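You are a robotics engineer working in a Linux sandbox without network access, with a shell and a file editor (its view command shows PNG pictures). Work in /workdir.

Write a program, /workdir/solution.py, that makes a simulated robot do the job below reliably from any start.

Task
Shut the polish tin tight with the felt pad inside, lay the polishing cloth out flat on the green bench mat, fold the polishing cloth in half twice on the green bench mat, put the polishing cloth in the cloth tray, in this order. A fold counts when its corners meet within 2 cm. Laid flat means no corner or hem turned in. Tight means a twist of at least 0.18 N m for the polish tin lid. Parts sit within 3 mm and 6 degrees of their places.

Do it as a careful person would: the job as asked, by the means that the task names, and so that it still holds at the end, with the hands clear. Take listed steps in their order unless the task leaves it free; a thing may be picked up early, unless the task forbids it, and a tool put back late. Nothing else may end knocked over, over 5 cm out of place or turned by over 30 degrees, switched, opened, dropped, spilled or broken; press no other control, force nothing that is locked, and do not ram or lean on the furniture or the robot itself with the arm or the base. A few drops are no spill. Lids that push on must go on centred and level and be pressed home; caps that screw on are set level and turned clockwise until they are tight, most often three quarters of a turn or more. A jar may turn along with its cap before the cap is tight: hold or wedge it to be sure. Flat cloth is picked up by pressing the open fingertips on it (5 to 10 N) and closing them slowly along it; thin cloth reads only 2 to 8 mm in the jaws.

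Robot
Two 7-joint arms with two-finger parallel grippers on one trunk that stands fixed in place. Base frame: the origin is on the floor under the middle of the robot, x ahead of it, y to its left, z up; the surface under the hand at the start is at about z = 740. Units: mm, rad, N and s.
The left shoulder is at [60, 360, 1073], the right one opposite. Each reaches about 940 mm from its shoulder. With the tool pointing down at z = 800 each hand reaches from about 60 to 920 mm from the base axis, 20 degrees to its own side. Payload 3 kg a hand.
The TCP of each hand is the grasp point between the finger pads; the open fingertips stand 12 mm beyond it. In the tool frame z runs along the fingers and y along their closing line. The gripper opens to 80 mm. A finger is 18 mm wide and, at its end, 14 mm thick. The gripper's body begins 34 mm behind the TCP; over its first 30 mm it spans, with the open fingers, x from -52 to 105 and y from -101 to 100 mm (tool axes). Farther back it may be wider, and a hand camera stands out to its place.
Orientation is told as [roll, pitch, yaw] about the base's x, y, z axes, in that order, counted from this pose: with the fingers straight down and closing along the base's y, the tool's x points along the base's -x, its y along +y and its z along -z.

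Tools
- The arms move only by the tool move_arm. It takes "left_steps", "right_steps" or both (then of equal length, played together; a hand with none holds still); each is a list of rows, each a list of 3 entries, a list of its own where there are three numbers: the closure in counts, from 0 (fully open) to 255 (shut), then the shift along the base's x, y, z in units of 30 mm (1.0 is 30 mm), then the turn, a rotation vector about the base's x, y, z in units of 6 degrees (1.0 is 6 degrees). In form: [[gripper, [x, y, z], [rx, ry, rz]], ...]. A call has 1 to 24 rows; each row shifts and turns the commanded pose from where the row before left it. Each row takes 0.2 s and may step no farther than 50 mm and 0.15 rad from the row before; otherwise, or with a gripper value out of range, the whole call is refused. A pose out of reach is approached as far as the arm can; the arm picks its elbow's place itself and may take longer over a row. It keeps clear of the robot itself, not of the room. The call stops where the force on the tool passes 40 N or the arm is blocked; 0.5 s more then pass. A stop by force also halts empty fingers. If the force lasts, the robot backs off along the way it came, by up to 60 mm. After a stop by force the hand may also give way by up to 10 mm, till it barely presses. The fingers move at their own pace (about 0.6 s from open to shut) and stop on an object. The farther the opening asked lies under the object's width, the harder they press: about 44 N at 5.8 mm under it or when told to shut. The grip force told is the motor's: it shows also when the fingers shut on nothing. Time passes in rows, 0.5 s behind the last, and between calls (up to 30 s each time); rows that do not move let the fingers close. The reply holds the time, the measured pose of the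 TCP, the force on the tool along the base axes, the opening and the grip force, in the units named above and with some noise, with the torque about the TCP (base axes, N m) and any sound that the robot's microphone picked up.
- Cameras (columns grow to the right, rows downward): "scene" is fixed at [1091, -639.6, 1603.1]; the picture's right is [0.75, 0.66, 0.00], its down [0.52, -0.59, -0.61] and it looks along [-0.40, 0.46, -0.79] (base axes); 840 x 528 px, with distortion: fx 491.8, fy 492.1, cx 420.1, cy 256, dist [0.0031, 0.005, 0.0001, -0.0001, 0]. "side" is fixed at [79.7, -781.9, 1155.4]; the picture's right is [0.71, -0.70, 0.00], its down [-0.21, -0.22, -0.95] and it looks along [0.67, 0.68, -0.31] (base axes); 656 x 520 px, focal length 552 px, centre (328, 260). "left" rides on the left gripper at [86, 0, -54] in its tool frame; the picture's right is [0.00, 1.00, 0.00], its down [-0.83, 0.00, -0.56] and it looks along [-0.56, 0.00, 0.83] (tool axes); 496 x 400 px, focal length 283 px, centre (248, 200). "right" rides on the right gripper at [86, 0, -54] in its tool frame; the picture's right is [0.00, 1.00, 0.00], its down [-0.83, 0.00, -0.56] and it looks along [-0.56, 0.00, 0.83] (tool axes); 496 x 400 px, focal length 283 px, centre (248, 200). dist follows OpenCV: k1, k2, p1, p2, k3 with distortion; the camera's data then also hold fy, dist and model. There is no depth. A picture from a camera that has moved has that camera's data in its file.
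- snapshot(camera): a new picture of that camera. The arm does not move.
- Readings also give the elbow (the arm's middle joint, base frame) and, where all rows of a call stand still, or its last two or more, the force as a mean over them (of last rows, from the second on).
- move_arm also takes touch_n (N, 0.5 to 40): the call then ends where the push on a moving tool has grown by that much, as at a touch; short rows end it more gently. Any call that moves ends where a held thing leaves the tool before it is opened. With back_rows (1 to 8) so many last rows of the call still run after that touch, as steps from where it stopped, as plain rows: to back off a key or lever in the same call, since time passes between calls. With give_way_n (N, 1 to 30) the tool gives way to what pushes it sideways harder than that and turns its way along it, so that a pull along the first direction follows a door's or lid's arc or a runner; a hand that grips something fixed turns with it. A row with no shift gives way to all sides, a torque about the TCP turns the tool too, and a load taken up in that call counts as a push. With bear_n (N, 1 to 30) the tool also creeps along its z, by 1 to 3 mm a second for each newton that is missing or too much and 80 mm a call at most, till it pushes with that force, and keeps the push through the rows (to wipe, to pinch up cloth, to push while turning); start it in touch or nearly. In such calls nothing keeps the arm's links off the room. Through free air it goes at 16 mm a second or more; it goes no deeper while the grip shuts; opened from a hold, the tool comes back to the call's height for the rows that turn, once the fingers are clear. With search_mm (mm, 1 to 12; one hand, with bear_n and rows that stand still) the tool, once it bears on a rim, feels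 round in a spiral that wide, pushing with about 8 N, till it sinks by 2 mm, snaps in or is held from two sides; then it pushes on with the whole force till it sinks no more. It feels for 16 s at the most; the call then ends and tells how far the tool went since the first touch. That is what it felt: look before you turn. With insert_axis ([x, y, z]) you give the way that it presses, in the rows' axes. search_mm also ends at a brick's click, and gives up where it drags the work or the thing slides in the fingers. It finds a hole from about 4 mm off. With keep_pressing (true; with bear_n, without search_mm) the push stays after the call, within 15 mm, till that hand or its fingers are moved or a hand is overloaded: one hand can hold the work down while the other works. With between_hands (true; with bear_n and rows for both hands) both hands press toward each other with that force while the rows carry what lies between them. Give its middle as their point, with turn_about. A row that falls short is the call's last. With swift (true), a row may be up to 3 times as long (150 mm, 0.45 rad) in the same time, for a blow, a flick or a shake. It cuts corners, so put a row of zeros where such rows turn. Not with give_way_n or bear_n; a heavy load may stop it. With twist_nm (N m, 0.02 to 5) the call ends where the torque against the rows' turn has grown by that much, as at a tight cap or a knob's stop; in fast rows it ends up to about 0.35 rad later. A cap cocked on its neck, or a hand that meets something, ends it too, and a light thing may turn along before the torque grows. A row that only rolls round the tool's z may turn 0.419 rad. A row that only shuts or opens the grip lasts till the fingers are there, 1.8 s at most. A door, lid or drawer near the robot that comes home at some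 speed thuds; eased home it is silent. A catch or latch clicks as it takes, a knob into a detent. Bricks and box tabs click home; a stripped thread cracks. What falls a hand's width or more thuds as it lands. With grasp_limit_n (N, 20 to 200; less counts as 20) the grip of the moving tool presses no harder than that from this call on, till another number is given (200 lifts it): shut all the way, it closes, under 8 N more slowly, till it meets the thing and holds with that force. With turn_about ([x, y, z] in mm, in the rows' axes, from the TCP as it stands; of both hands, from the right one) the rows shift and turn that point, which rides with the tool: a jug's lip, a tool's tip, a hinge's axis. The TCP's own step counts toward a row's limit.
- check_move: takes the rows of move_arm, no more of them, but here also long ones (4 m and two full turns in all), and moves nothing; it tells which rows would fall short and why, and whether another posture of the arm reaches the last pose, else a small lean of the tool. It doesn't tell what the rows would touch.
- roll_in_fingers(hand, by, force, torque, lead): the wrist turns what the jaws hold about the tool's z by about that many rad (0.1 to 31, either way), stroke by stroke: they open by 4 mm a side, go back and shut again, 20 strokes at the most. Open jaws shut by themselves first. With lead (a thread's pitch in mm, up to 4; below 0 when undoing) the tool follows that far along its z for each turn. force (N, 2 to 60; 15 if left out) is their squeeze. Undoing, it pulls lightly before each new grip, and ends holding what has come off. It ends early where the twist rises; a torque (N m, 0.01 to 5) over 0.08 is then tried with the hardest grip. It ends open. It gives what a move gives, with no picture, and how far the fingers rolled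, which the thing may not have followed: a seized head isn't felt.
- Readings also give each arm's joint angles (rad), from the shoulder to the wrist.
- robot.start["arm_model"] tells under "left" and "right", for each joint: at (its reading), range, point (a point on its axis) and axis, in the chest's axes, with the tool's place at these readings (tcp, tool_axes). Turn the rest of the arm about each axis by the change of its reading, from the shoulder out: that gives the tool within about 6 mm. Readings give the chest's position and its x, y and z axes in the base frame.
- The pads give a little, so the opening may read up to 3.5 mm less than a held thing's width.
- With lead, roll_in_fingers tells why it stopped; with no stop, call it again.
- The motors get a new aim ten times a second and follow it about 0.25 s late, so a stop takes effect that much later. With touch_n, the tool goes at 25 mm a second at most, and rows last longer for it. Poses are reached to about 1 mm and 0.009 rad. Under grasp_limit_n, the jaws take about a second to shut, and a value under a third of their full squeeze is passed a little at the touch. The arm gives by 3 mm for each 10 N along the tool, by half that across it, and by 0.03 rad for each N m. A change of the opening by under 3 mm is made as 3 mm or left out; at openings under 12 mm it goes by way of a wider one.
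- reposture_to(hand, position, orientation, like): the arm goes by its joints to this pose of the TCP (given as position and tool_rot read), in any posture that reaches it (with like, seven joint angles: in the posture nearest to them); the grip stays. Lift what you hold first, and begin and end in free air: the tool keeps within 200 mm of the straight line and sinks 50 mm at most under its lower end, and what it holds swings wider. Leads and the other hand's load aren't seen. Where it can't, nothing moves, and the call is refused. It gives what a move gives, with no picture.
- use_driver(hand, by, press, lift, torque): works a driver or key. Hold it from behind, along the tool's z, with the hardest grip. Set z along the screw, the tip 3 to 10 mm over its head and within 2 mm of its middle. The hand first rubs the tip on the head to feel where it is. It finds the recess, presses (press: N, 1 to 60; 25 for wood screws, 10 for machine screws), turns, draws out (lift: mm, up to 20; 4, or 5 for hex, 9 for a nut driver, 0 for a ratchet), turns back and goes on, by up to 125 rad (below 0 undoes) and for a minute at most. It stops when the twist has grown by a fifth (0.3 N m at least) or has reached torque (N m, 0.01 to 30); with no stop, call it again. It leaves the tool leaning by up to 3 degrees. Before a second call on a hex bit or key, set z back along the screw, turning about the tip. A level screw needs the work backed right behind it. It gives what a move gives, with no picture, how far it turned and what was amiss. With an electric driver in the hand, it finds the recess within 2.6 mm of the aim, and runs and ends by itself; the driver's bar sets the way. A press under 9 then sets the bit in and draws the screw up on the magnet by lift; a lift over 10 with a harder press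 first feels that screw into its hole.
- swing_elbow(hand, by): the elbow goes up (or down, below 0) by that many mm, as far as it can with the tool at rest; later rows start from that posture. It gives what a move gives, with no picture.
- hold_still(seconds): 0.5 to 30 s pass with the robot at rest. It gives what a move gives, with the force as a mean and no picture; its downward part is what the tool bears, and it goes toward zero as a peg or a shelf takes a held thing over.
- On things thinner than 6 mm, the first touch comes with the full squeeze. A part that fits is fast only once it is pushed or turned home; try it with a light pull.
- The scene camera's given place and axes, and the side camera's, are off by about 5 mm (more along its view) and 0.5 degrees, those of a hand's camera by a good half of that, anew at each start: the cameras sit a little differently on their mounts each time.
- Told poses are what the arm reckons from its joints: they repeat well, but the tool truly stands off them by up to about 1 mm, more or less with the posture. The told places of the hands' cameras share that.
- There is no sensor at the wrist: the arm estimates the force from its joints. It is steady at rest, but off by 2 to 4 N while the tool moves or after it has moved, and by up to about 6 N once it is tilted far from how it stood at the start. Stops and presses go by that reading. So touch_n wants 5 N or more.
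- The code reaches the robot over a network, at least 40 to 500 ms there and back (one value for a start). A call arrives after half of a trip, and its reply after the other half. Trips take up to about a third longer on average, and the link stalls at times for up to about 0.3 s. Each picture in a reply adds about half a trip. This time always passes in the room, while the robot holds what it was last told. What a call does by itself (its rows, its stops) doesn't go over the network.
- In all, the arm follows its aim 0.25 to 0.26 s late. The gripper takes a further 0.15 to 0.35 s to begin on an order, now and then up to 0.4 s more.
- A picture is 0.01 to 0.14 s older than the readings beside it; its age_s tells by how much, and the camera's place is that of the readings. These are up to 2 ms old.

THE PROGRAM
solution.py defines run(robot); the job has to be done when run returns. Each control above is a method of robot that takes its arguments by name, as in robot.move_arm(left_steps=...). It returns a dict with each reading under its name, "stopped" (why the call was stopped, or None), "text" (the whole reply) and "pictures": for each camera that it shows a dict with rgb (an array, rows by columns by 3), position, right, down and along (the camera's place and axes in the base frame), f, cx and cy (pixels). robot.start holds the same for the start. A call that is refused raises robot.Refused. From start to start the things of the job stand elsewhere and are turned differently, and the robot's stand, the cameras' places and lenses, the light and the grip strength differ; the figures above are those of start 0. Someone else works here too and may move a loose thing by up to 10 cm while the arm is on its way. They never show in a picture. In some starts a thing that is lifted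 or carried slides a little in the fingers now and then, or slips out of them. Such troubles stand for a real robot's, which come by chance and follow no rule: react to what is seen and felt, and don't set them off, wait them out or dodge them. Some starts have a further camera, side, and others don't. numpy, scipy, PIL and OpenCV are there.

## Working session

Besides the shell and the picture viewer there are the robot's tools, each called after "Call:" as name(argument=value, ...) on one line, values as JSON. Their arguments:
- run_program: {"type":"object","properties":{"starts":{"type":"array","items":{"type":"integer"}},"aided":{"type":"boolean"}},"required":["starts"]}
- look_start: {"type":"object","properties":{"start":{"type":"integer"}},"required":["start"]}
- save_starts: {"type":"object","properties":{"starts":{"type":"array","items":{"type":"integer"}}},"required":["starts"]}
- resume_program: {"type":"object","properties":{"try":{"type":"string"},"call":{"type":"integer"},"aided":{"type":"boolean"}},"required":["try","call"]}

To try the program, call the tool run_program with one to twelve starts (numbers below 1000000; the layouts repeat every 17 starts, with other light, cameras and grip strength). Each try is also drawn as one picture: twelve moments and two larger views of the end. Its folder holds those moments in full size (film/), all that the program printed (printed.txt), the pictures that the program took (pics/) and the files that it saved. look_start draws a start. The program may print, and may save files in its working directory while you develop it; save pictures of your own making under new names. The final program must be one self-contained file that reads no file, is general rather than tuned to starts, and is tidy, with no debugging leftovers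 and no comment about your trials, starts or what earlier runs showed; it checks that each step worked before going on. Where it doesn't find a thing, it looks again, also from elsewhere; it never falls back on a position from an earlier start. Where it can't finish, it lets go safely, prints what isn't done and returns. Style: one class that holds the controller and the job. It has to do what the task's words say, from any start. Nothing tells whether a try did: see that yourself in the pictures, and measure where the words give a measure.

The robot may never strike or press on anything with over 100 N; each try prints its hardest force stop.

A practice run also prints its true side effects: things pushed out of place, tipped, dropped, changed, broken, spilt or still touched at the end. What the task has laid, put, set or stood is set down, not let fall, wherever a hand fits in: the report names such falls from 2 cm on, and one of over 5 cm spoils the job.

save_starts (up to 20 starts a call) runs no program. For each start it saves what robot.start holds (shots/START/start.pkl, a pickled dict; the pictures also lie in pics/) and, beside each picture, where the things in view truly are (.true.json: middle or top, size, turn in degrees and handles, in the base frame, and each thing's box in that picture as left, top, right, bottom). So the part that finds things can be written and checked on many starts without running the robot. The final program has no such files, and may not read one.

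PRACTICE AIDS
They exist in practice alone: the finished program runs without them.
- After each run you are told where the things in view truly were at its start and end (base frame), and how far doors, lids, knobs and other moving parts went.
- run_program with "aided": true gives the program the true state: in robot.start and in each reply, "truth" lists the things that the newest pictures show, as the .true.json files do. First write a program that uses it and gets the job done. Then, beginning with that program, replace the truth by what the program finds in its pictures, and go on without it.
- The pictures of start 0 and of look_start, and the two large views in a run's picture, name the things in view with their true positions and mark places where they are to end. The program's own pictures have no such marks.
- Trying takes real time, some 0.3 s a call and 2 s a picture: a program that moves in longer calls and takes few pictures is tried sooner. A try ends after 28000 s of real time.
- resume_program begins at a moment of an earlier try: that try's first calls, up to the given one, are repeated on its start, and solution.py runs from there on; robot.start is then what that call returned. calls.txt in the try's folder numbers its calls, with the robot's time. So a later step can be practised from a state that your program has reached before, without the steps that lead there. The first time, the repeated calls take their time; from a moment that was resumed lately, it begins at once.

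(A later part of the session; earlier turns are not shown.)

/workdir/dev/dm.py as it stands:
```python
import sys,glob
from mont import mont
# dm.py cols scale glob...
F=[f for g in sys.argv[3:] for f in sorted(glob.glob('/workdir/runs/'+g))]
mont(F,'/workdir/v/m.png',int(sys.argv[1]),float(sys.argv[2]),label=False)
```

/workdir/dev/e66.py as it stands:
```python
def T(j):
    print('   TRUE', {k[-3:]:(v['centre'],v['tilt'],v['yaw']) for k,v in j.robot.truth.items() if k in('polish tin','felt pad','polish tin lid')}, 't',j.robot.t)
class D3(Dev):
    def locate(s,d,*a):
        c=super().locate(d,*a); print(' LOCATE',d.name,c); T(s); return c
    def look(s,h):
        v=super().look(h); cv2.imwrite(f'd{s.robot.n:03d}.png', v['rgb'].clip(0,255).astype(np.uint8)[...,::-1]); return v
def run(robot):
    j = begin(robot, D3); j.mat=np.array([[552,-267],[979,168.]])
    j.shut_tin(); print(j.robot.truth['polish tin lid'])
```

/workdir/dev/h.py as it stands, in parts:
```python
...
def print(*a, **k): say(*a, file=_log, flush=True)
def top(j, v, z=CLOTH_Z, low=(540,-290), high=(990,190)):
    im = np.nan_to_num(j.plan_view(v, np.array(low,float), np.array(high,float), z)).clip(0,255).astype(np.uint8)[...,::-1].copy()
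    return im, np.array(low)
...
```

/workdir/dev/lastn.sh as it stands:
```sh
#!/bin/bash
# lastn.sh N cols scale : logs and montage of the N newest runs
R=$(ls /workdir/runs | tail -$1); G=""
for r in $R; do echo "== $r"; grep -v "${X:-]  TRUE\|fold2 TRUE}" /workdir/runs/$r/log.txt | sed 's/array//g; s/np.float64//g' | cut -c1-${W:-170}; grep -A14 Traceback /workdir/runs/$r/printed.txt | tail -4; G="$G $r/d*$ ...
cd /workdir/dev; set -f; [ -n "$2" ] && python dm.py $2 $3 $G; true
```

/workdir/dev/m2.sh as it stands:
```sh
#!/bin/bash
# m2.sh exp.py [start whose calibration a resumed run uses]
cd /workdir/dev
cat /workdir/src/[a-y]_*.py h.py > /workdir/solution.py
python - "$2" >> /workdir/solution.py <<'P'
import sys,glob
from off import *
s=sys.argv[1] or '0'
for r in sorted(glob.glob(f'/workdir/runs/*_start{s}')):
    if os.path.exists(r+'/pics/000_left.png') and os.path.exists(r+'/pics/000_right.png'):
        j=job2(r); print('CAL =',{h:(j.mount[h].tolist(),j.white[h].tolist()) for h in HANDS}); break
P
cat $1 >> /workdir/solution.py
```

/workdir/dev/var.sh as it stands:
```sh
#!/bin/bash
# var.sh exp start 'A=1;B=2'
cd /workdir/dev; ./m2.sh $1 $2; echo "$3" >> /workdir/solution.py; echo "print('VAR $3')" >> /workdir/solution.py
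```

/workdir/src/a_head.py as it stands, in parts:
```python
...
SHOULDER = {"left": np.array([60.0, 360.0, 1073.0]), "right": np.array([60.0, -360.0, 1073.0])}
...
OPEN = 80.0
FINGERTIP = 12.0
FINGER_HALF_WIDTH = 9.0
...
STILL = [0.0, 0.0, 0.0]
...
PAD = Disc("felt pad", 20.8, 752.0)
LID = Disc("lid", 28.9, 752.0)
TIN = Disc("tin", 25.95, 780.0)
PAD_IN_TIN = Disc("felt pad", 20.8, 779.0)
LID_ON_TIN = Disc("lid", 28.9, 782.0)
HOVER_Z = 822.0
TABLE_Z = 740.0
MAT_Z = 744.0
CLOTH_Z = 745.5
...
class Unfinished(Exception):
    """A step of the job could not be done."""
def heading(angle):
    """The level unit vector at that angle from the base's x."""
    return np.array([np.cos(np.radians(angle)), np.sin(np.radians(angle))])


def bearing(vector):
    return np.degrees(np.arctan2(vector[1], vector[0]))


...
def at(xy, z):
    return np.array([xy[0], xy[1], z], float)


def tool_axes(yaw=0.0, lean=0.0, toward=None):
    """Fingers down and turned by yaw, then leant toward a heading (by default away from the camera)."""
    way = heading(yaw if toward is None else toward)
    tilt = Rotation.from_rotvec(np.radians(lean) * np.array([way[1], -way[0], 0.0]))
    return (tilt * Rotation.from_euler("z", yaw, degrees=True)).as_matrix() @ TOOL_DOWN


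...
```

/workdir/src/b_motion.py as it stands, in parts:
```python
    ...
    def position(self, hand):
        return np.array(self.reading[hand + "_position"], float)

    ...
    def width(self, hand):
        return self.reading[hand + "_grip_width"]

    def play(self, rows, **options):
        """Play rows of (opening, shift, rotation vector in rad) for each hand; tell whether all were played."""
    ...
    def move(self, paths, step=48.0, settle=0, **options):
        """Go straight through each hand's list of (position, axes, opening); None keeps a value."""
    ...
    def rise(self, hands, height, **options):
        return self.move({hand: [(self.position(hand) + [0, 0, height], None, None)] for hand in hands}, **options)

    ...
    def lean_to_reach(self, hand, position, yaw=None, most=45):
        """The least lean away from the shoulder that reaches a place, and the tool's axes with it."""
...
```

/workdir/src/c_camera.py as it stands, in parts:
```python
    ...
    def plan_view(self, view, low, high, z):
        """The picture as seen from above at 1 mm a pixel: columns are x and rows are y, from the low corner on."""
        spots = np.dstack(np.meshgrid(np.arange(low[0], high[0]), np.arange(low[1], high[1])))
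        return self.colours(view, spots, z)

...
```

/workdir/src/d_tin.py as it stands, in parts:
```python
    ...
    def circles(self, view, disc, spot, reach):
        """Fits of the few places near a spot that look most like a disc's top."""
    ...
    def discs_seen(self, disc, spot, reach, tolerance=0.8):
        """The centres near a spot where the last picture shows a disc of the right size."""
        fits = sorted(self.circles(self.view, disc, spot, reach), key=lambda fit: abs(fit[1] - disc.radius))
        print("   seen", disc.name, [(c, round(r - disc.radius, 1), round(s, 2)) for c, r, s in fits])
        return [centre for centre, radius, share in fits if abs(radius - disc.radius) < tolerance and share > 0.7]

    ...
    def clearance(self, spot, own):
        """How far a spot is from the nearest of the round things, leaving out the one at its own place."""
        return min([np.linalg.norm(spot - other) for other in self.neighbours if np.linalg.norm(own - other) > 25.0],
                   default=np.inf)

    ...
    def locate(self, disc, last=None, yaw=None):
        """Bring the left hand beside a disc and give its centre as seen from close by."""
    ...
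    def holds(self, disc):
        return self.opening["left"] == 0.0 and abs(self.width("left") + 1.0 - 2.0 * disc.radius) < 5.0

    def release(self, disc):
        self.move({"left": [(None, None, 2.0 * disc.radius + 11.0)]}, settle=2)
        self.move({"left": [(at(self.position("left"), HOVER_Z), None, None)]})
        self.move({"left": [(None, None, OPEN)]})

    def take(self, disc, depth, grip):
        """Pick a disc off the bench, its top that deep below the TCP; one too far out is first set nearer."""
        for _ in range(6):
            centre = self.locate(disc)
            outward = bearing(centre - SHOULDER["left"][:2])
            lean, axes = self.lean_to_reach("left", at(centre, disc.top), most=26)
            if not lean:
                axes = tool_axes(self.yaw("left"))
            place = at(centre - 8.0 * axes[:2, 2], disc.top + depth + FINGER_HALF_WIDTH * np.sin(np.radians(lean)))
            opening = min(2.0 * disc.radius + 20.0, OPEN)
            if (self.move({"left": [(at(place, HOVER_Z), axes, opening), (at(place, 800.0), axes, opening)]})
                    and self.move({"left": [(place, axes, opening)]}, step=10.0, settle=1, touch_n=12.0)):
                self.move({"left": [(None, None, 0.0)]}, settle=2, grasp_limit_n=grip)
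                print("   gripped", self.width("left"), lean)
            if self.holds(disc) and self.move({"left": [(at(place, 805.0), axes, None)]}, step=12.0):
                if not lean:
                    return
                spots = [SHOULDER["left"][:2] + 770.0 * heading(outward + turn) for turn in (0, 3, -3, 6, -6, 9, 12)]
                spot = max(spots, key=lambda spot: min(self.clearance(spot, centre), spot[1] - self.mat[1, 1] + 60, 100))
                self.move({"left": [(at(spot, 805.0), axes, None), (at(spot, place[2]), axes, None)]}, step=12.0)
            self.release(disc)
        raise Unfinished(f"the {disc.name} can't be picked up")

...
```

```bash
cd /workdir; W=230 dev/lastn.sh 2
```

```text
== 099_start0
VAR X=1
   seen felt pad [(([687.6, 239.8]), (0.0), (0.32)), (([674.4, 243.6]), (-0.2), (0.43)), (([886.3, 528.1]), (-0.5), (0.14)), (([798.3, 380.6]), (0.6), (1.0))]
   seen lid [(([883.8, 535.5]), (-0.2), (0.12)), (([684.1, 247.2]), (-0.2), (0.99)), (([818.7, 241.5]), (0.9), (0.9)), (([943.5, 150. ]), (-1.7), (0.36))]
   seen tin [(([678.3, 251.7]), (0.2), (0.97)), (([884.5, 491.3]), (0.7), (0.32)), (([800.9, 246.6]), (1.1), (0.93)), (([914.4, 163.2]), (-1.2), (0.39))]
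   seen tin [(([775.9, 246.7]), (-0.1), (0.47)), (([676.1, 250.7]), (-0.2), (0.94)), (([770.1, 346.1]), (0.2), (0.32))]
 LOCATE tin [676.1 250.7]
   TRUE {'tin': ([675.0, 250.0, 760.0], 0, -78.0), 'pad': ([795.0, 379.0, 746.0], 0, -65.0), 'lid': ([816.0, 239.0, 746.0], 0, -101.0)} t 6.6
   seen felt pad [(([670.6, 246.9]), (-0.1), (0.76))]
   seen felt pad [(([687.4, 240.1]), (0.0), (0.32)), (([884.9, 528.1]), (0.2), (0.15)), (([797.7, 380.7]), (0.7), (1.0)), (([901.9, 156.1]), (0.7), (0.31))]
   seen lid [(([882.8, 536.5]), (-0.0), (0.08)), (([683.7, 247.4]), (-0.2), (0.99)), (([942.4, 149.6]), (-0.5), (0.33)), (([818.3, 241.8]), (0.8), (0.93))]
   seen tin [(([913.5, 162.7]), (-0.1), (0.31)), (([677.9, 251.9]), (0.2), (0.99)), (([883.5, 492.3]), (1.0), (0.28)), (([800.6, 246.9]), (1.1), (0.94))]
   seen lid [(([556., 241.]), (0.0), (0.0)), (([813.9, 240.6]), (-0.1), (0.61)), (([792.8, 119.1]), (-0.6), (0.14)), (([681.6, 245.4]), (-0.6), (0.56))]
   seen lid [(([817., 240.]), (-0.3), (0.86))]
 LOCATE lid [817. 240.]
   TRUE {'tin': ([675.0, 250.0, 760.0], 0, -78.0), 'pad': ([795.0, 379.0, 746.0], 0, -65.0), 'lid': ([816.0, 239.0, 746.0], 0, -101.0)} t 13.0
   gripped 56.9 0
   seen tin [(([762.9, 339.3]), (-0.0), (0.31)), (([676.4, 250.9]), (-0.1), (0.96)), (([743.7, 249.8]), (0.2), (0.32)), (([752.1, 355.5]), (0.5), (0.21))]
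 LOCATE tin [676.4 250.9]
   TRUE {'tin': ([675.0, 250.0, 760.0], 0, -78.0), 'pad': ([795.0, 379.0, 746.0], 0, -65.0), 'lid': ([723.0, 250.0, 814.0], 1, -99.0)} t 22.0
   held [(([-1.7, -0.5]), (0.26), (0.71)), (([25.8,  3.7]), (-0.77), (0.12))]
   offset [-2.5 -0.5] tin [676.4 250.9]
  [18] stop=stopped in row 7 (left hand): the force on the tool changed  ('l', [679.9, 251.2, 793.7], [-0.2, -1.1, 1.2], 57.0) 
   touch [679.9 251.2 793.7] stopped in row 7 (left hand): the force on the tool changed by as much as was asked; the commanded pose now lies on the row's line, as far along as the tool got
   seen tin [(([676.2, 250.6]), (-0.1), (0.88)), (([753.2, 357.7]), (0.2), (0.25)), (([764. , 268.2]), (0.3), (0.25)), (([763. , 339.2]), (0.6), (0.33))]
 LOCATE tin [676.2 250.6]
   TRUE {'tin': ([675.0, 250.0, 760.0], 0, -78.0), 'pad': ([795.0, 379.0, 746.0], 0, -65.0), 'lid': ([723.0, 250.0, 813.0], 3, -98.0)} t 28.6
   held [(([-4.8, -0.6]), (-1.44), (0.97))]
   offset [-0.7 -0.6] tin [676.2 250.6]
  [23] stop=stopped in row 8 (left hand): the force on the tool changed  ('l', [676.6, 251.3, 793.2], [0.2, -1.2, 0.0], 56.9) 
   touch [676.6 251.3 793.2] stopped in row 8 (left hand): the force on the tool changed by as much as was asked; the commanded pose now lies on the row's line, as far along as the tool got
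   seen tin [(([676.6, 250.8]), (-0.1), (0.71)), (([764.3, 267.9]), (-0.2), (0.28)), (([762.7, 339. ]), (0.3), (0.38)), (([751.2, 354.3]), (0.6), (0.26))]
 LOCATE tin [676.6 250.8]
   TRUE {'tin': ([675.0, 250.0, 760.0], 0, -78.0), 'pad': ([795.0, 379.0, 746.0], 0, -65.0), 'lid': ([723.0, 250.0, 813.0], 4, -98.0)} t 35.4
   held [(([-4.1, -0.3]), (-1.65), (0.99))]
   offset [ 0.7 -0.3] tin [676.6 250.8]
  [28] stop=stopped in row 9 (left hand): the force on the tool changed  ('l', [676.4, 251.0, 789.5], [0.1, -0.5, 1.1], 56.7) 
   touch [676.4 251.  789.5] stopped in row 9 (left hand): the force on the tool changed by as much as was asked; the commanded pose now lies on the row's line, as far along as the tool got
   turned -190.00342218468472 [678.2 250.5 786.8] [-6.3, 1.0, 30.2] [-0.04, 0.01, 0.04] None
  [35] stop=stopped in row 18 (left hand): the torque grew by the amount ('l', [677.3, 249.5, 779.3], [-0.3, -0.4, 4.7], 57.0) 
   turned -72.42186530453606 [677.3 249.5 779.3] [-0.3, -0.4, 4.7] [0.0, 0.05, 0.07] stopped in row 18 (left hand): the torque grew by the amount asked; the commanded pose is now the measured one
   seen lid [(([677.4, 249.5]), (-0.5), (1.0))]
{'name': 'polish tin lid', 'centre': [676.0, 249.0, 776.0], 'size': [58.0, 58.0, 12.0], 'yaw': -90.0, 'tilt': 0, 'foot_top_z': [770.0, 782.0]}
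== 099_start9
VAR X=1
   seen felt pad [(([949.8, 153.8]), (-0.0), (0.36)), (([668.5, 230.9]), (-0.1), (0.54)), (([891.8, 524.8]), (-0.2), (0.17)), (([742.4, 242. ]), (0.6), (0.97))]
   seen lid [(([668.4, 230.9]), (-0.1), (1.0)), (([889.6, 534. ]), (0.1), (0.12)), (([912.4, 505.1]), (0.7), (0.33)), (([841.6, 257.6]), (0.7), (0.94))]
   seen tin [(([886.1, 487.7]), (0.2), (0.28)), (([896., 531.]), (-0.3), (0.14)), (([664. , 236.9]), (0.3), (1.0)), (([821.8, 261.2]), (1.0), (0.97))]
   seen tin [(([543., 253.]), (0.0), (0.0)), (([663.1, 237.3]), (0.2), (0.96)), (([744.2, 132.5]), (-0.4), (0.28)), (([655., 219.]), (1.2), (0.5))]
 LOCATE tin [663.1 237.3]
   TRUE {'tin': ([662.0, 237.0, 760.0], 0, -115.0), 'pad': ([740.0, 241.0, 746.0], 0, -95.0), 'lid': ([840.0, 257.0, 746.0], 0, -87.0)} t 8.4
   seen felt pad [(([657.8, 233.1]), (0.0), (0.75))]
   seen felt pad [(([901.1, 153.5]), (-0.2), (0.26)), (([667. , 229.8]), (0.3), (0.47)), (([742.4, 241.9]), (0.6), (0.97)), (([889.8, 520.6]), (-1.1), (0.21))]
   seen lid [(([668.3, 230.8]), (-0.1), (1.0)), (([942. , 146.2]), (0.2), (0.18)), (([888.9, 529.6]), (-0.3), (0.07)), (([841.4, 257.3]), (0.9), (1.0))]
   seen tin [(([913. , 160.3]), (0.1), (0.25)), (([663.9, 236.9]), (0.3), (1.0)), (([884.2, 483.9]), (0.6), (0.32)), (([821.6, 261. ]), (1.2), (1.0))]
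   seen lid [(([753.3, 146.3]), (-0.2), (0.26)), (([738.8, 232.4]), (0.6), (0.31)), (([673.9, 234.4]), (0.7), (0.58)), (([738.9, 250.4]), (0.8), (0.32))]
   seen lid [(([840.9, 257.5]), (-0.1), (0.76)), (([935.6, 149.9]), (-0.3), (0.21))]
 LOCATE lid [840.9 257.5]
   TRUE {'tin': ([662.0, 237.0, 760.0], 0, -115.0), 'pad': ([740.0, 241.0, 746.0], 0, -95.0), 'lid': ([840.0, 257.0, 746.0], 0, -87.0)} t 14.7
   gripped 57.1 3
   seen felt pad [(([949.4, 152.4]), (0.0), (0.31)), (([892.8, 522.8]), (-0.2), (0.12)), (([668.8, 230.5]), (-0.2), (0.53)), (([742.5, 241.7]), (0.6), (0.97))]
   seen lid [(([668.7, 230.7]), (-0.1), (1.0)), (([890.5, 532.2]), (0.1), (0.12)), (([828.8, 299. ]), (0.7), (1.0)), (([941.9, 147.1]), (-1.1), (0.29))]
   seen tin [(([664.1, 236.7]), (0.3), (1.0)), (([886.7, 485.7]), (0.6), (0.21)), (([912.8, 160.5]), (-0.9), (0.33)), (([810.1, 299. ]), (1.0), (1.0))]
   seen lid [(([740.4, 250. ]), (0.1), (0.19)), (([738.1, 233.1]), (-0.1), (0.42)), (([673.4, 234.6]), (0.6), (0.56))]
   seen lid [(([828. , 298.9]), (-0.1), (0.85))]
 LOCATE lid [828.  298.9]
   TRUE {'tin': ([662.0, 237.0, 760.0], 0, -115.0), 'pad': ([740.0, 241.0, 746.0], 0, -95.0), 'lid': ([827.0, 299.0, 746.0], 0, -87.0)} t 34.6
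  [26] stop=stopped in row 6 (left hand): the force on the tool changed  ('l', [829.1, 298.8, 764.7], [1.4, -0.9, 2.1], 80.0) 
   seen felt pad [(([669.1, 230.8]), (-0.4), (0.51)), (([742.1, 242. ]), (0.6), (1.0)), (([888.6, 521.4]), (-0.6), (0.18)), (([949.9, 152.5]), (0.8), (0.32))]
   seen lid [(([668.2, 230.8]), (-0.1), (1.0)), (([940.3, 146.8]), (0.1), (0.25)), (([886.9, 532.7]), (0.2), (0.12)), (([820.5, 243.4]), (0.8), (0.99))]
   seen tin [(([913.8, 164.1]), (-0.0), (0.29)), (([663.7, 236.9]), (0.3), (1.0)), (([893. , 527.6]), (-0.4), (0.11)), (([802.5, 248.4]), (1.1), (0.99))]
   seen lid [(([557., 243.]), (0.0), (0.0)), (([674. , 234.6]), (0.4), (0.6)), (([746.5, 250.3]), (0.4), (0.24))]
   seen lid [(([820.3, 243. ]), (-0.2), (0.9))]
 LOCATE lid [820.3 243. ]
   TRUE {'tin': ([662.0, 237.0, 760.0], 0, -115.0), 'pad': ([740.0, 241.0, 746.0], 0, -95.0), 'lid': ([819.0, 243.0, 746.0], 0, -88.0)} t 48.4
   gripped 57.1 0
   seen tin [(([663.2, 237.1]), (0.1), (0.97)), (([750.3, 149.1]), (-0.2), (0.15)), (([752.7, 255.9]), (-0.5), (0.22))]
 LOCATE tin [663.2 237.1]
   TRUE {'tin': ([662.0, 237.0, 760.0], 0, -115.0), 'pad': ([740.0, 241.0, 746.0], 0, -95.0), 'lid': ([710.0, 237.0, 816.0], 0, -88.0)} t 57.7
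   held [(([ 0.6, -0.6]), (0.95), (0.71))]
   offset [-2.1 -0.6] tin [663.2 237.1]
  [43] stop=stopped in row 8 (left hand): the force on the tool changed  ('l', [666.0, 237.2, 792.1], [1.2, -1.5, 2.2], 57.1) 
   touch [666.  237.2 792.1] stopped in row 8 (left hand): the force on the tool changed by as much as was asked; the commanded pose now lies on the row's line, as far along as the tool got
   seen tin [(([762.5, 212.6]), (0.0), (0.25)), (([663.3, 237. ]), (0.1), (0.96)), (([759.3, 256.4]), (0.5), (0.18)), (([752.9, 145.4]), (-0.7), (0.21))]
 LOCATE tin [663.3 237. ]
   TRUE {'tin': ([662.0, 237.0, 760.0], 0, -115.0), 'pad': ([740.0, 241.0, 746.0], 0, -95.0), 'lid': ([710.0, 236.0, 815.0], 7, -88.0)} t 64.3
   held [(([-2.6, -0.5]), (-0.78), (0.61)), (([-31.2,  26.1]), (-0.02), (0.17)), (([19.2,  3.4]), (-0.33), (0.31))]
   offset [-0.3 -0.6] tin [663.3 237. ]
  [48] stop=stopped in row 8 (left hand): the force on the tool changed  ('l', [663.7, 238.0, 791.1], [1.2, -2.0, 0.6], 57.1) 
   touch [663.7 238.  791.1] stopped in row 8 (left hand): the force on the tool changed by as much as was asked; the commanded pose now lies on the row's line, as far along as the tool got
   seen tin [(([663.1, 237.7]), (0.1), (0.96)), (([752.6, 252.5]), (-0.3), (0.28)), (([724.8, 246.5]), (0.5), (0.32)), (([655.3, 218.6]), (0.5), (0.42))]
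 LOCATE tin [663.1 237.7]
   TRUE {'tin': ([662.0, 237.0, 760.0], 0, -115.0), 'pad': ([740.0, 241.0, 746.0], 0, -95.0), 'lid': ([710.0, 237.0, 815.0], 7, -88.0)} t 71.0
   held [(([-2.7, -0.3]), (-0.78), (0.65)), (([-31.3,  28.4]), (-0.57), (0.17))]
   offset [-0.4 -0.4] tin [663.1 237.7]
  [53] stop=stopped in row 7 (left hand): the force on the tool changed  ('l', [663.6, 238.3, 791.2], [1.0, 0.0, 2.5], 57.1) 
   touch [663.6 238.3 791.2] stopped in row 7 (left hand): the force on the tool changed by as much as was asked; the commanded pose now lies on the row's line, as far along as the tool got
   seen felt pad [(([901.6, 153.7]), (-0.3), (0.26)), (([742.3, 241.9]), (0.5), (0.99)), (([657.3, 243.8]), (-0.5), (0.28)), (([890.5, 523.5]), (-1.0), (0.15))]
   seen lid [(([667.4, 234.9]), (0.2), (0.36)), (([913.6, 506.2]), (0.5), (0.22)), (([887. , 532.2]), (0.6), (0.1)), (([941.5, 146.3]), (-0.9), (0.35))]
   seen tin [(([887.4, 486.8]), (-0.0), (0.22)), (([660.1, 243.4]), (0.5), (0.4)), (([893.2, 527.9]), (-0.8), (0.18)), (([913.1, 160.6]), (-1.3), (0.31))]
   seen felt pad [(([735.2,  50. ]), (-0.3), (0.38)), (([799.7, 463.4]), (-0.3), (0.15)), (([658.5, 244.6]), (-0.4), (0.33)), (([742.3, 241.4]), (0.7), (1.0))]
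   seen lid [(([691.4,  11.2]), (0.1), (0.26)), (([676.6, 240.8]), (0.2), (0.47)), (([760.6,  33.7]), (-0.4), (0.28)), (([800.9, 473.5]), (-0.8), (0.11))]
   seen tin [(([662.5, 240.5]), (0.1), (0.33)), (([740.2,  52. ]), (-0.1), (0.28)), (([675. ,  32.7]), (0.2), (0.25)), (([719.4,  33. ]), (-1.0), (0.44))]
   seen felt pad [(([982. , 465.5]), (0.2), (0.17)), (([821. ,  56.8]), (-0.4), (0.29)), (([742.7, 241.7]), (0.4), (1.0)), (([668.8, 229.9]), (-0.5), (0.22))]
   seen lid [(([817.4,  42.9]), (0.2), (0.33)), (([743.3,  44.8]), (-0.4), (0.29)), (([1002.8,  444.9]), (0.6), (0.32)), (([663.3, 237.8]), (-0.6), (0.26))]
   seen tin [(([807.8,  61.4]), (-0.1), (0.22)), (([739.9,  62. ]), (-0.1), (0.32)), (([667.4, 237. ]), (-0.5), (0.28)), (([977.2, 427. ]), (0.9), (0.31))]
   seen felt pad [(([572.7, 560.6]), (-0.3), (0.31)), (([660.1, 248.3]), (-0.5), (0.33)), (([742.5, 242.3]), (0.6), (1.0)), (([892.8, 643.6]), (-0.6), (0.14))]
   seen lid [(([667.7, 223.1]), (-0.1), (0.44)), (([734.2, 239.7]), (0.3), (0.31)), (([663.7, 240.8]), (-0.5), (0.49)), (([888.8, 651.6]), (-0.9), (0.08))]
   seen tin [(([663.3, 240.5]), (0.3), (0.39)), (([894.8, 649.1]), (-0.4), (0.14)), (([659.5, 257.7]), (-0.5), (0.53)), (([724.4, 255.5]), (0.6), (0.33))]
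  File "solution.py", line 330, in take
    centre = self.locate(disc)
  File "solution.py", line 819, in locate
    c=super().locate(d,*a); print(' LOCATE',d.name,c); T(s); return c
```

```bash
cd /workdir; ls runs/099_start0/d*.png runs/099_start9/d*.png | tr '\n' ' ' | sed 's/runs.099_start//g'; python - <<'E'
import cv2,numpy as np
F=['0/d004','0/d016','0/d021','0/d026','9/d004','9/d041','9/d046','0/d042']
import glob
ims=[]
for f in F:
    s,n=f.split('/'); L=sorted(glob.glob(f'runs/099_start{s}/d*.png')); g=min(L,key=lambda x:abs(int(x[-7:-4])-int(n[1:])))
    ims.append(cv2.imread(g)[:,48:448])
cv2.imwrite('v/m.png',np.vstack([np.hstack(ims[:4]),np.hstack(ims[4:])]))
E
```

```text
0/d002.png 0/d004.png 0/d006.png 0/d008.png 0/d010.png 0/d016.png 0/d021.png 0/d026.png 0/d042.png 9/d002.png 9/d004.png 9/d006.png 9/d008.png 9/d010.png 9/d020.png 9/d022.png 9/d024.png 9/d031.png 9/d033.png 9/d035.png 9/d041.png 9/d046.png 9/d051.png 9/d059.png 9/d061.png 9/d063.png 9/d065.png 
```

View /workdir/v/m.png

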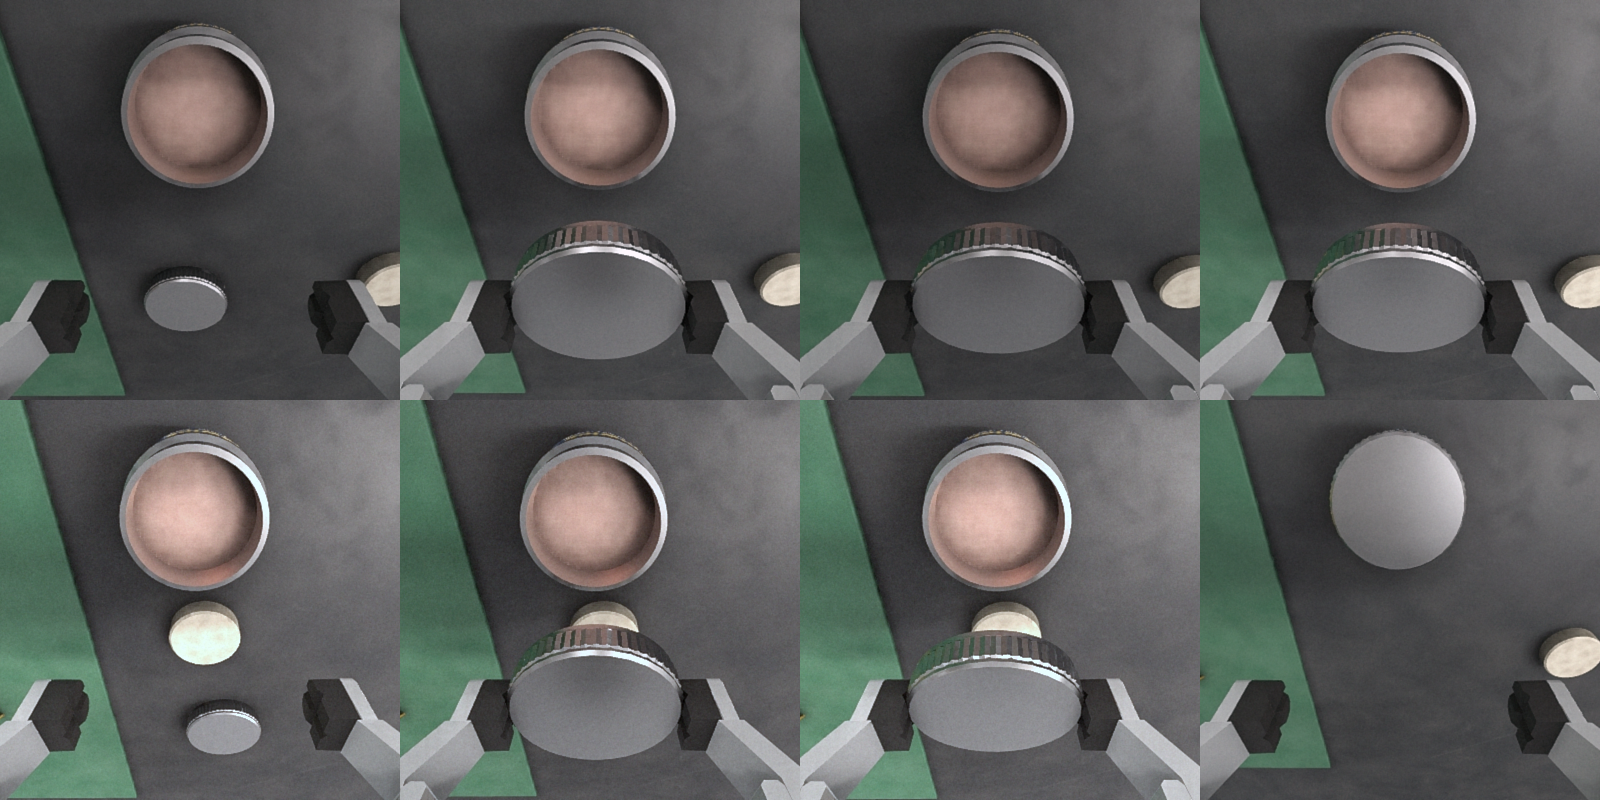

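```bash
cd /workdir; python - <<'E'
s=open('src/d_tin.py').read()
s=s.replace('''        print("   seen", disc.name, [(c, round(r - disc.radius, 1), round(s, 2)) for c, r, s in fits])
''','')
s=s.replace("abs(radius - disc.radius) < tolerance and share > 0.7]","abs(radius - disc.radius) < tolerance and share > 0.65]")
a=s.index('    def take(')
s=s[:a]+'''    def set_down(self, disc, place, axes):
        """Put a disc back on the bench, if it is still held, and lift the open hand."""
        if self.holds(disc):
            self.move({"left": [(at(self.position("left"), 805.0), None, None), (at(place, 805.0), axes, None),
                                (place + [0, 0, 12], axes, None)]}, step=20.0)
            self.move({"left": [(place, axes, None)]}, step=4.0, touch_n=8.0)
        self.release(disc)

    def take(self, disc, depth, grip):
        """Pick a disc off the bench, its top that far below the TCP, and give the pose it was taken in.

        A disc beyond the upright hand's reach is first set nearer.
        """
        for _ in range(7):
            centre = self.locate(disc)
            lean, axes = self.lean_to_reach("left", at(centre, disc.top), most=26)
            axes = axes if lean else tool_axes(self.yaw("left"))
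            place = at(centre - 8.0 * axes[:2, 2], disc.top + depth + FINGER_HALF_WIDTH * np.sin(np.radians(lean)))
            opening = min(2.0 * disc.radius + 20.0, OPEN)
            if (self.move({"left": [(at(place, HOVER_Z), axes, opening), (at(place, 785.0), axes, opening)]})
                    and self.move({"left": [(place, axes, opening)]}, step=10.0, settle=2, touch_n=12.0)):
                self.move({"left": [(None, None, 0.0)]}, settle=2, grasp_limit_n=grip)
                print("   gripped", self.width("left"), lean, self.position("left") - place)
            if not (self.holds(disc) and self.move({"left": [(at(place, 805.0), axes, None)]}, step=12.0)):
                self.release(disc)
            elif lean:
                outward = bearing(centre - SHOULDER["left"][:2])
                spots = [SHOULDER["left"][:2] + 775.0 * heading(outward + turn) for turn in (0, 3, -3, 6, -6, 9, 12)]
                spot = max(spots, key=lambda spot: min(self.clearance(spot, centre), spot[1] - self.mat[1, 1] + 50, 90))
                self.set_down(disc, at(spot, place[2]), axes)
            else:
                return place, axes
        raise Unfinished(f"the {disc.name} can't be picked up")

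    def touch_tin(self, disc, tin, touch_z):
        """Lower a held disc over the tin till the hand feels it; give how much too high that was, or None."""
        yaw = self.yaw("left")
        for _ in range(3):
            tin, axes = self.locate(TIN, tin, yaw), tool_axes(yaw)
            self.move({"left": [(at(tin, HOVER_Z), axes, None), (at(tin, touch_z + 14.0), axes, None)]}, 20.0, 2)
            if self.holds(disc):
                self.move({"left": [(at(tin, touch_z - 6.0), axes, None)]}, step=2.0, touch_n=6.0)
            print("   touch", self.position("left"), bool(self.reading["stopped"]))
            if not self.holds(disc):
                break
            if self.reading["stopped"]:
                return self.position("left")[2] - touch_z
            self.move({"left": [(at(tin, HOVER_Z), axes, None)]}, step=12.0)
        return None

    def insert_pad(self):
        """Put the pad into the tin, and give the tin's place."""
        tin = self.locate(TIN)
        for _ in range(5):
            pose = self.take(PAD, 6.0, 20.0)
            excess = self.touch_tin(PAD, tin, TIN.top + FINGERTIP)
            if excess is not None and excess < 2.5:
                self.rise(["left"], 2.5)
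                self.release(PAD)
            else:
                self.set_down(PAD, *pose)
            tin = self.locate(TIN, tin)
            red, green, _ = self.plan_view(self.view, tin - 10.0, tin + 10.0, PAD_IN_TIN.top).mean((0, 1))
            print("   pad?", red / green, self.circles(self.view, PAD_IN_TIN, tin, 6.0)[:1])
            if red < 1.12 * green and self.discs_seen(PAD_IN_TIN, tin, 6.0, 1.2):
                return tin
        raise Unfinished("the felt pad is not in the tin")

    def seat_lid(self, tin):
        """Set the lid level on the tin's neck and keep hold of it."""
        for _ in range(5):
            pose = self.take(LID, 2.0, 200.0)
            excess = self.touch_tin(LID, tin, NECK_Z)
            if excess is not None and excess > 2.0:
                self.play({"left": [(0.0, STILL, STILL)] * 3}, bear_n=12.0, search_mm=5.0)
                print("   searched", self.position("left"), self.reading["left_force"], self.reading["text"][-300:])
                excess = self.position("left")[2] - NECK_Z
                self.ease()
            if excess is not None and abs(excess) <= 2.0 and self.holds(LID):
                return
            self.set_down(LID, *pose)
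        raise Unfinished("the lid is not on the tin")

    def ease(self):
        """Take the left hand's downward push away."""
        self.rise(["left"], 0.3 * max(self.reading["left_force"][2], 0.0), settle=2)

    def screw_lid(self):
        """Turn the held lid clockwise, pressing on the tin so that it stays put; tell whether it came tight."""
        place = self.position("left")
        for _ in range(4):
            turn = np.radians(-190.0 - self.yaw("left")) / 17
            self.play({"left": [(0.0, STILL, STILL)] * 7 + [(0.0, STILL, [0, 0, turn])] * 17},
                      bear_n=30.0, twist_nm=0.24)
            print("   turned", self.yaw("left"), self.position("left"), self.reading["left_force"], self.reading["left_moment"], self.reading["stopped"])
            tight = "torque" in (self.reading["stopped"] or "")
            self.ease()
            print("   eased", self.position("left"), self.reading["left_force"])
            self.move({"left": [(None, None, 72.0)]}, settle=2)
            print("   opened", self.position("left"), self.reading["left_force"])
            if tight:
                return True
            place[2] = LID_ON_TIN.top + 3.5
            self.move({"left": [(place, tool_axes(-50.0), None), (place, tool_axes(90.0), None)]}, settle=3)
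            self.move({"left": [(None, None, 0.0)]}, settle=2)
            print("   regripped", self.position("left"), self.reading["left_force"], self.width("left"))
            if not self.holds(LID):
                break
        return False

    def shut_tin(self):
        self.seat_lid(self.insert_pad())
        tin = self.position("left")[:2]
        self.screw_lid()
        self.release(LID)
        self.move({"left": [(None, tool_axes(self.yaw("left") / 2), None), (at(tin + [48, 0], HOVER_Z), tool_axes(0), None)]}, settle=2)
        self.view = self.look("left")
        print("   shut", self.circles(self.view, LID_ON_TIN, tin, 20.0)[:1])

'''
open('src/d_tin.py','w').write(s)
s=open('src/a_head.py').read()
s=s.replace('HOVER_Z = 822.0\n','HOVER_Z = 822.0\nNECK_Z = 787.6\n')
open('src/a_head.py','w').write(s)
s=open('dev/e66.py').read()
s=s.replace("print(' LOCATE',d.name,c); T(s); return c","t=s.robot.truth[{'tin':'polish tin','lid':'polish tin lid'}.get(d.name,d.name)]; print(' LOCATE',d.name,c,c-t['centre'][:2], *[(s.robot.truth[k]['centre'],s.robot.truth[k]['tilt']) for k in ('felt pad','polish tin lid') if s.robot.truth[k]['centre'][2]>750]); return c")
s=s.replace("print(j.robot.truth['polish tin lid'])","T(j)")
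open('dev/e66.py','w').write(s)
E
dev/var.sh e66.py 0 'X=1'
```

```text
(no output)
```

Call:
run_program(starts=[0,9,3], aided=true)

```text
start 0: the program ran to its end; ended at 105 s after 52 calls; force stops 0; side effects: none; picture: runs/100_start0/film.png
truly, at the start (base frame, mm): polish tin middle [675.0, 250.0, 760.0], turned -78.0 degrees; felt pad middle [795.0, 379.0, 746.0], turned -65.0 degrees; polish tin lid middle [816.0, 239.0, 746.0], turned -101.0 degrees; polishing cloth middle [765.0, -29.0, 759.0], its own corners [[660.0, 30.0, 745.0], [696.0, -147.0, 745.0], [853.0, -97.0, 745.0], [822.0, 87.0, 745.0]], 33% lying open; green bench mat top [765.0, -50.0, 744.0], turned -90.0 degrees; cloth tray top [765.0, -415.0, 744.0], turned -90.0 degrees; cloth tray middle [765.0, -415.0, 755.0], turned -90.0 degrees
truly, at the end (base frame, mm): polish tin middle [674.0, 254.0, 760.0], turned -77.0 degrees; felt pad middle [673.0, 254.0, 773.0], turned -65.0 degrees; polish tin lid middle [674.0, 254.0, 776.0], turned -106.0 degrees; polishing cloth middle [765.0, -29.0, 759.0], its own corners [[660.0, 30.0, 745.0], [696.0, -147.0, 745.0], [853.0, -97.0, 745.0], [822.0, 87.0, 745.0]], 33% lying open; green bench mat top [765.0, -50.0, 744.0], turned -90.0 degrees; cloth tray top [765.0, -415.0, 744.0], turned -90.0 degrees; cloth tray middle [765.0, -415.0, 755.0], turned -90.0 degrees

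start 9: the program ran to its end; ended at 106 s after 65 calls; force stops 0; side effects: none; picture: runs/100_start9/film.png
truly, at the start (base frame, mm): polish tin middle [662.0, 237.0, 760.0], turned -115.0 degrees; felt pad middle [740.0, 241.0, 746.0], turned -95.0 degrees; polish tin lid middle [840.0, 257.0, 746.0], turned -87.0 degrees; polishing cloth middle [765.0, -29.0, 759.0], its own corners [[660.0, 30.0, 745.0], [696.0, -147.0, 745.0], [853.0, -96.0, 745.0], [822.0, 88.0, 745.0]], 33% lying open; green bench mat top [765.0, -50.0, 744.0], turned -90.0 degrees; cloth tray top [765.0, -415.0, 744.0], turned -90.0 degrees; cloth tray middle [765.0, -415.0, 755.0], turned -90.0 degrees; scrap tray middle [735.0, 890.0, 757.0], turned -90.0 degrees
truly, at the end (base frame, mm): polish tin middle [666.0, 236.0, 760.0], turned -131.0 degrees; felt pad middle [666.0, 236.0, 773.0], turned -111.0 degrees; polish tin lid middle [666.0, 236.0, 776.0], turned -110.0 degrees; polishing cloth middle [765.0, -29.0, 759.0], its own corners [[660.0, 30.0, 745.0], [696.0, -147.0, 745.0], [853.0, -96.0, 745.0], [822.0, 88.0, 745.0]], 33% lying open; green bench mat top [765.0, -50.0, 744.0], turned -90.0 degrees; cloth tray top [765.0, -415.0, 744.0], turned -90.0 degrees; cloth tray middle [765.0, -415.0, 755.0], turned -90.0 degrees

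start 3: the program ran to its end; ended at 80 s after 46 calls; force stops 0; side effects: none; picture: runs/100_start3/film.png
truly, at the start (base frame, mm): polish tin middle [674.0, 214.0, 760.0], turned -89.0 degrees; felt pad middle [747.0, 285.0, 746.0], turned -83.0 degrees; polish tin lid middle [827.0, 219.0, 746.0], turned -91.0 degrees; polishing cloth middle [765.0, -29.0, 759.0], its own corners [[660.0, 30.0, 745.0], [696.0, -147.0, 745.0], [853.0, -96.0, 745.0], [822.0, 88.0, 745.0]], 33% lying open; green bench mat top [765.0, -50.0, 744.0], turned -90.0 degrees; cloth tray top [765.0, -415.0, 744.0], turned -90.0 degrees; cloth tray middle [765.0, -415.0, 755.0], turned -90.0 degrees
truly, at the end (base frame, mm): polish tin middle [675.0, 204.0, 760.0], turned -98.0 degrees; felt pad middle [675.0, 205.0, 773.0], turned -92.0 degrees; polish tin lid middle [675.0, 204.0, 779.0], turned -120.0 degrees; polishing cloth middle [765.0, -29.0, 759.0], its own corners [[660.0, 30.0, 745.0], [696.0, -147.0, 745.0], [853.0, -96.0, 745.0], [822.0, 88.0, 745.0]], 33% lying open; green bench mat top [765.0, -50.0, 744.0], turned -90.0 degrees; cloth tray top [765.0, -415.0, 744.0], turned -90.0 degrees; cloth tray middle [765.0, -415.0, 755.0], turned -90.0 degrees
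```

```bash
cd /workdir; X='force on the tool changed' W=200 dev/lastn.sh 3
```

```text
== 100_start0
VAR X=1
 LOCATE tin [676.1 250.7] [1.1 0.7]
 LOCATE felt pad [796.3 379.1] [1.3 0.1]
   gripped 40.9 0 [-0.1 -0.3 -2. ]
 LOCATE tin [674.8 251.3] [-0.2  1.3] ([720.0, 234.0, 812.0], 0)
   touch [674.6 251.6 792.4] True
 LOCATE tin [676.9 251. ] [1.9 0. ] ([673.0, 251.0, 773.0], 0)
   pad? 1.0530608 [(([674.6, 251.5]), (20.559625521012315), (1.0))]
 LOCATE lid [817.3 239.7] [1.3 0.7] ([673.0, 251.0, 773.0], 0)
   gripped 56.9 0 [-0.3 -0.2  0.4]
 LOCATE tin [676.6 250.9] [ 1.6 -0.1] ([673.0, 251.0, 773.0], 0) ([723.0, 250.0, 814.0], 0)
   touch [676.8 251.1 792.7] True
   searched [672.4 253.1 787.2] [-1.9, -3.6, 8.6] 993, -0.01, 1.04, 0.234]
right_elbow: [172.9, -337.2, 1377.9]
left joints allow a turn about the tool's z of: [4.363, -2.443]
the left tool went since the first touch: [-4.8, 2.4, -0.1]
chest position: [-0.1, -0.3, 1073.0]
chest axes: [[1.0, 0.0, 0.0002], [0.0, 1.0, 0.0001], [-0.0002, -0.0001, 1.0]]
   turned -189.7169432871193 [673.2 255.1 780.8] [-5.5, 2.9, 29.3] [0.03, -0.1, 0.03] None
   eased [673.1 255.  780.9] [2.4, -2.5, 9.3]
   opened [672.8 254.8 780.9] [-0.6, -0.8, 1.3]
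   regripped [672.  255.2 782. ] [-1.0, -1.0, 0.3] 57.0
  [45] stop=stopped in row 19 (left hand): the torque grew by the amount ('l', [674.6, 253.2, 779.1], [1.2, -0.9, 2.9], 56.9) 
   turned -86.51662706475429 [674.6 253.2 779.1] [1.2, -0.9, 2.9] [0.11, -0.08, 0.08] stopped in row 19 (left hand): the torque grew by the amount asked; the commanded pose is now the measured one
   eased [674.7 253.2 779.1] [-0.1, -0.7, 1.5]
   opened [674.7 253.1 779.1] [-0.1, -1.1, 1.2]
   shut [(([675.2, 253.8]), (28.257411801781448), (0.9861111111111112))]
   TRUE {'tin': ([674.0, 254.0, 760.0], 0, -77.0), 'pad': ([673.0, 254.0, 773.0], 0, -65.0), 'lid': ([674.0, 254.0, 776.0], 0, -106.0)} t 105.1
== 100_start3
VAR X=1
 LOCATE tin [673.9 215.1] [-0.1  1.1]
 LOCATE felt pad [746.4 285.9] [-0.6  0.9]
   gripped 40.5 0 [ 0.5 -0.2  0.5]
 LOCATE tin [673.2 216.7] [-0.8  2.7] ([683.0, 167.0, 811.0], 1)
   touch [673.2 217.  791.8] True
 LOCATE tin [673.9 215. ] [-0.1  1. ] ([674.0, 216.0, 773.0], 0)
   pad? 1.0457964 [(([673.1, 216.8]), (20.432057572040527), (1.0))]
 LOCATE lid [826.2 219.9] [-0.8  0.9] ([674.0, 216.0, 773.0], 0)
   gripped 57.3 0 [-0.2  0.   0.7]
 LOCATE tin [674.1 214.7] [0.1 0.7] ([674.0, 216.0, 773.0], 0) ([723.0, 215.0, 813.0], 1)
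   touch [674.5 214.6 790.8] True
   searched [673.1 208.6 787.7] [2.8, 1.0, 8.0] 309, 0.005, 0.88, 0.222]
right_elbow: [125.1, -343.9, 1392.9]
left joints allow a turn about the tool's z of: [4.538, -2.443]
the left tool went since the first touch: [-1.9, -5.8, -2.9]
chest position: [-0.1, 0.1, 1073.1]
chest axes: [[1.0, 0.0, 0.0001], [0.0, 1.0, 0.0001], [-0.0001, -0.0001, 1.0]]
  [39] stop=stopped in row 10 (left hand): the torque grew by the amount ('l', [676.1, 207.2, 766.0], [-0.2, 1.4, 2.2], 55.5) 
   turned -25.267438765269304 [676.1 207.2 766. ] [-0.2, 1.4, 2.2] [-0.15, 0.11, 0.2] stopped in row 10 (left hand): the torque grew by the amount asked; the commanded pose is now the measured one
   eased [676.2 207.  766. ] [0.3, 1.2, -1.1]
   opened [676.4 207.  766.4] [0.6, 0.5, -1.2]
   shut [(([675.7, 204.6]), (29.619756086589522), (0.9722222222222222))]
   TRUE {'tin': ([675.0, 204.0, 760.0], 0, -98.0), 'pad': ([675.0, 205.0, 773.0], 0, -92.0), 'lid': ([675.0, 204.0, 779.0], 0, -120.0)} t 79.8
== 100_start9
VAR X=1
 LOCATE tin [663.1 237.2] [1.1 0.2]
 LOCATE felt pad [741.7 241.9] [1.7 0.9]
   gripped 40.6 0 [ 0.1  0.  -0.1]
 LOCATE tin [663.1 237.2] [1.1 0.2] ([710.0, 237.0, 811.0], 0)
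   touch [663.6 237.3 792.6] True
 LOCATE tin [663.6 236.9] [ 1.6 -0.1] ([662.0, 237.0, 773.0], 0)
   pad? 1.0099143 [(([662.9, 237.3]), (20.73424376979253), (1.0))]
 LOCATE lid [841.5 257.4] [1.5 0.4] ([662.0, 237.0, 773.0], 0)
   gripped 57.1 3 [-0.2  0.   0. ]
 LOCATE lid [829.2 259.7] [ 2.2 -0.3] ([662.0, 237.0, 773.0], 0)
   gripped 57.1 0 [-0.3  0.6  0.1]
 LOCATE tin [663.5 237.1] [1.5 0.1] ([662.0, 237.0, 773.0], 0) ([710.0, 237.0, 815.0], 1)
   touch [663.8 237.1 787.4] True
   turned -190.1180137437109 [666.2 236.9 769. ] [-3.0, 2.4, 28.0] [0.0, 0.02, 0.0] None
   eased [665.9 236.9 769. ] [2.4, 1.5, 11.3]
   opened [665.9 236.9 769.1] [-0.2, 0.4, 1.4]
   regripped [662.  236.9 780.4] [0.9, 0.6, 0.7] 57.3
  [58] stop=stopped in row 20 (left hand): the torque grew by the amount ('l', [666.4, 235.8, 768.5], [-0.5, -1.2, 1.2], 57.2) 
   turned -104.27831871380982 [666.4 235.8 768.5] [-0.5, -1.2, 1.2] [0.23, 0.06, 0.0] stopped in row 20 (left hand): the torque grew by the amount asked; the commanded pose is now the measured one
   eased [666.4 235.7 768.5] [-1.0, -1.7, 1.1]
   opened [666.4 235.7 768.6] [-1.2, -1.1, 1.2]
   shut [(([667.2, 235.8]), (28.48858829194046), (1.0))]
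   TRUE {'tin': ([666.0, 236.0, 760.0], 0, -131.0), 'pad': ([666.0, 236.0, 773.0], 0, -111.0), 'lid': ([666.0, 236.0, 776.0], 0, -110.0)} t 105.7
```

```bash
cd /workdir; python - <<'E'
s=open('src/d_tin.py').read()
a=s.index('    def seat_lid(')
s=s[:a]+'''    def seat_lid(self, tin):
        """Set the lid level on the tin's neck and keep hold of it."""
        for _ in range(5):
            pose = self.take(LID, 2.0, 200.0)
            if self.touch_tin(LID, tin, NECK_Z) is not None:
                for options in ({}, {"search_mm": 4.0}):
                    self.play({"left": [(0.0, STILL, STILL)] * 10}, bear_n=12.0, **options)
                    print("   pressed", self.position("left"), self.reading["left_force"], options)
                    if self.holds(LID) and abs(self.position("left")[2] - NECK_Z + 1.0) < 2.5:
                        return
            self.set_down(LID, *pose)
        raise Unfinished("the lid is not on the tin")

    def twist(self, force, torque):
        """Press down and turn the left hand clockwise; give the angle turned and whether the torque ended it."""
        start, opening = self.yaw("left"), self.opening["left"]
        turn = [0.0, 0.0, np.radians(-190.0 - start) / 17]
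        self.play({"left": [(opening, STILL, STILL)] * 7 + [(opening, STILL, turn)] * 17}, bear_n=force, twist_nm=torque)
        print("   turned", start - self.yaw("left"), self.position("left"), self.reading["left_force"], self.reading["left_moment"], self.reading["stopped"])
        return start - self.yaw("left"), "torque" in (self.reading["stopped"] or "")

    def screw_lid(self):
        """Start the held lid on its thread, then turn it tight with the fingertips pressed on its top.

        The push keeps the tin from turning along. Tells whether the lid went down its thread and came tight.
        """
        total, _ = self.twist(10.0, 0.12)
        self.rise(["left"], 0.3 * max(self.reading["left_force"][2], 0.0))
        self.release(LID)
        for _ in range(4):
            spot = self.position("left")
            self.move({"left": [(at(spot, 806.0), tool_axes(-50.0), 34.0), (None, tool_axes(90.0), None),
                                (at(spot, 797.0), None, None)]}, settle=2)
            angle, tight = self.twist(30.0, 0.24)
            total += angle
            self.rise(["left"], 25.0)
            if tight:
                print("   total", total)
                return total > 290.0
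        return False

    def shut_tin(self):
        self.seat_lid(self.insert_pad())
        tin = self.position("left")[:2]
        self.screw_lid()
        self.move({"left": [(None, tool_axes(self.yaw("left") / 2), OPEN), (at(tin + [48, 0], HOVER_Z), tool_axes(0), None)]}, settle=2)
        self.view = self.look("left")
        print("   shut", self.circles(self.view, LID_ON_TIN, tin, 20.0)[:1])

'''
open('src/d_tin.py','w').write(s)
E
dev/var.sh e66.py 0 'X=1'
```

```text
(no output)
```

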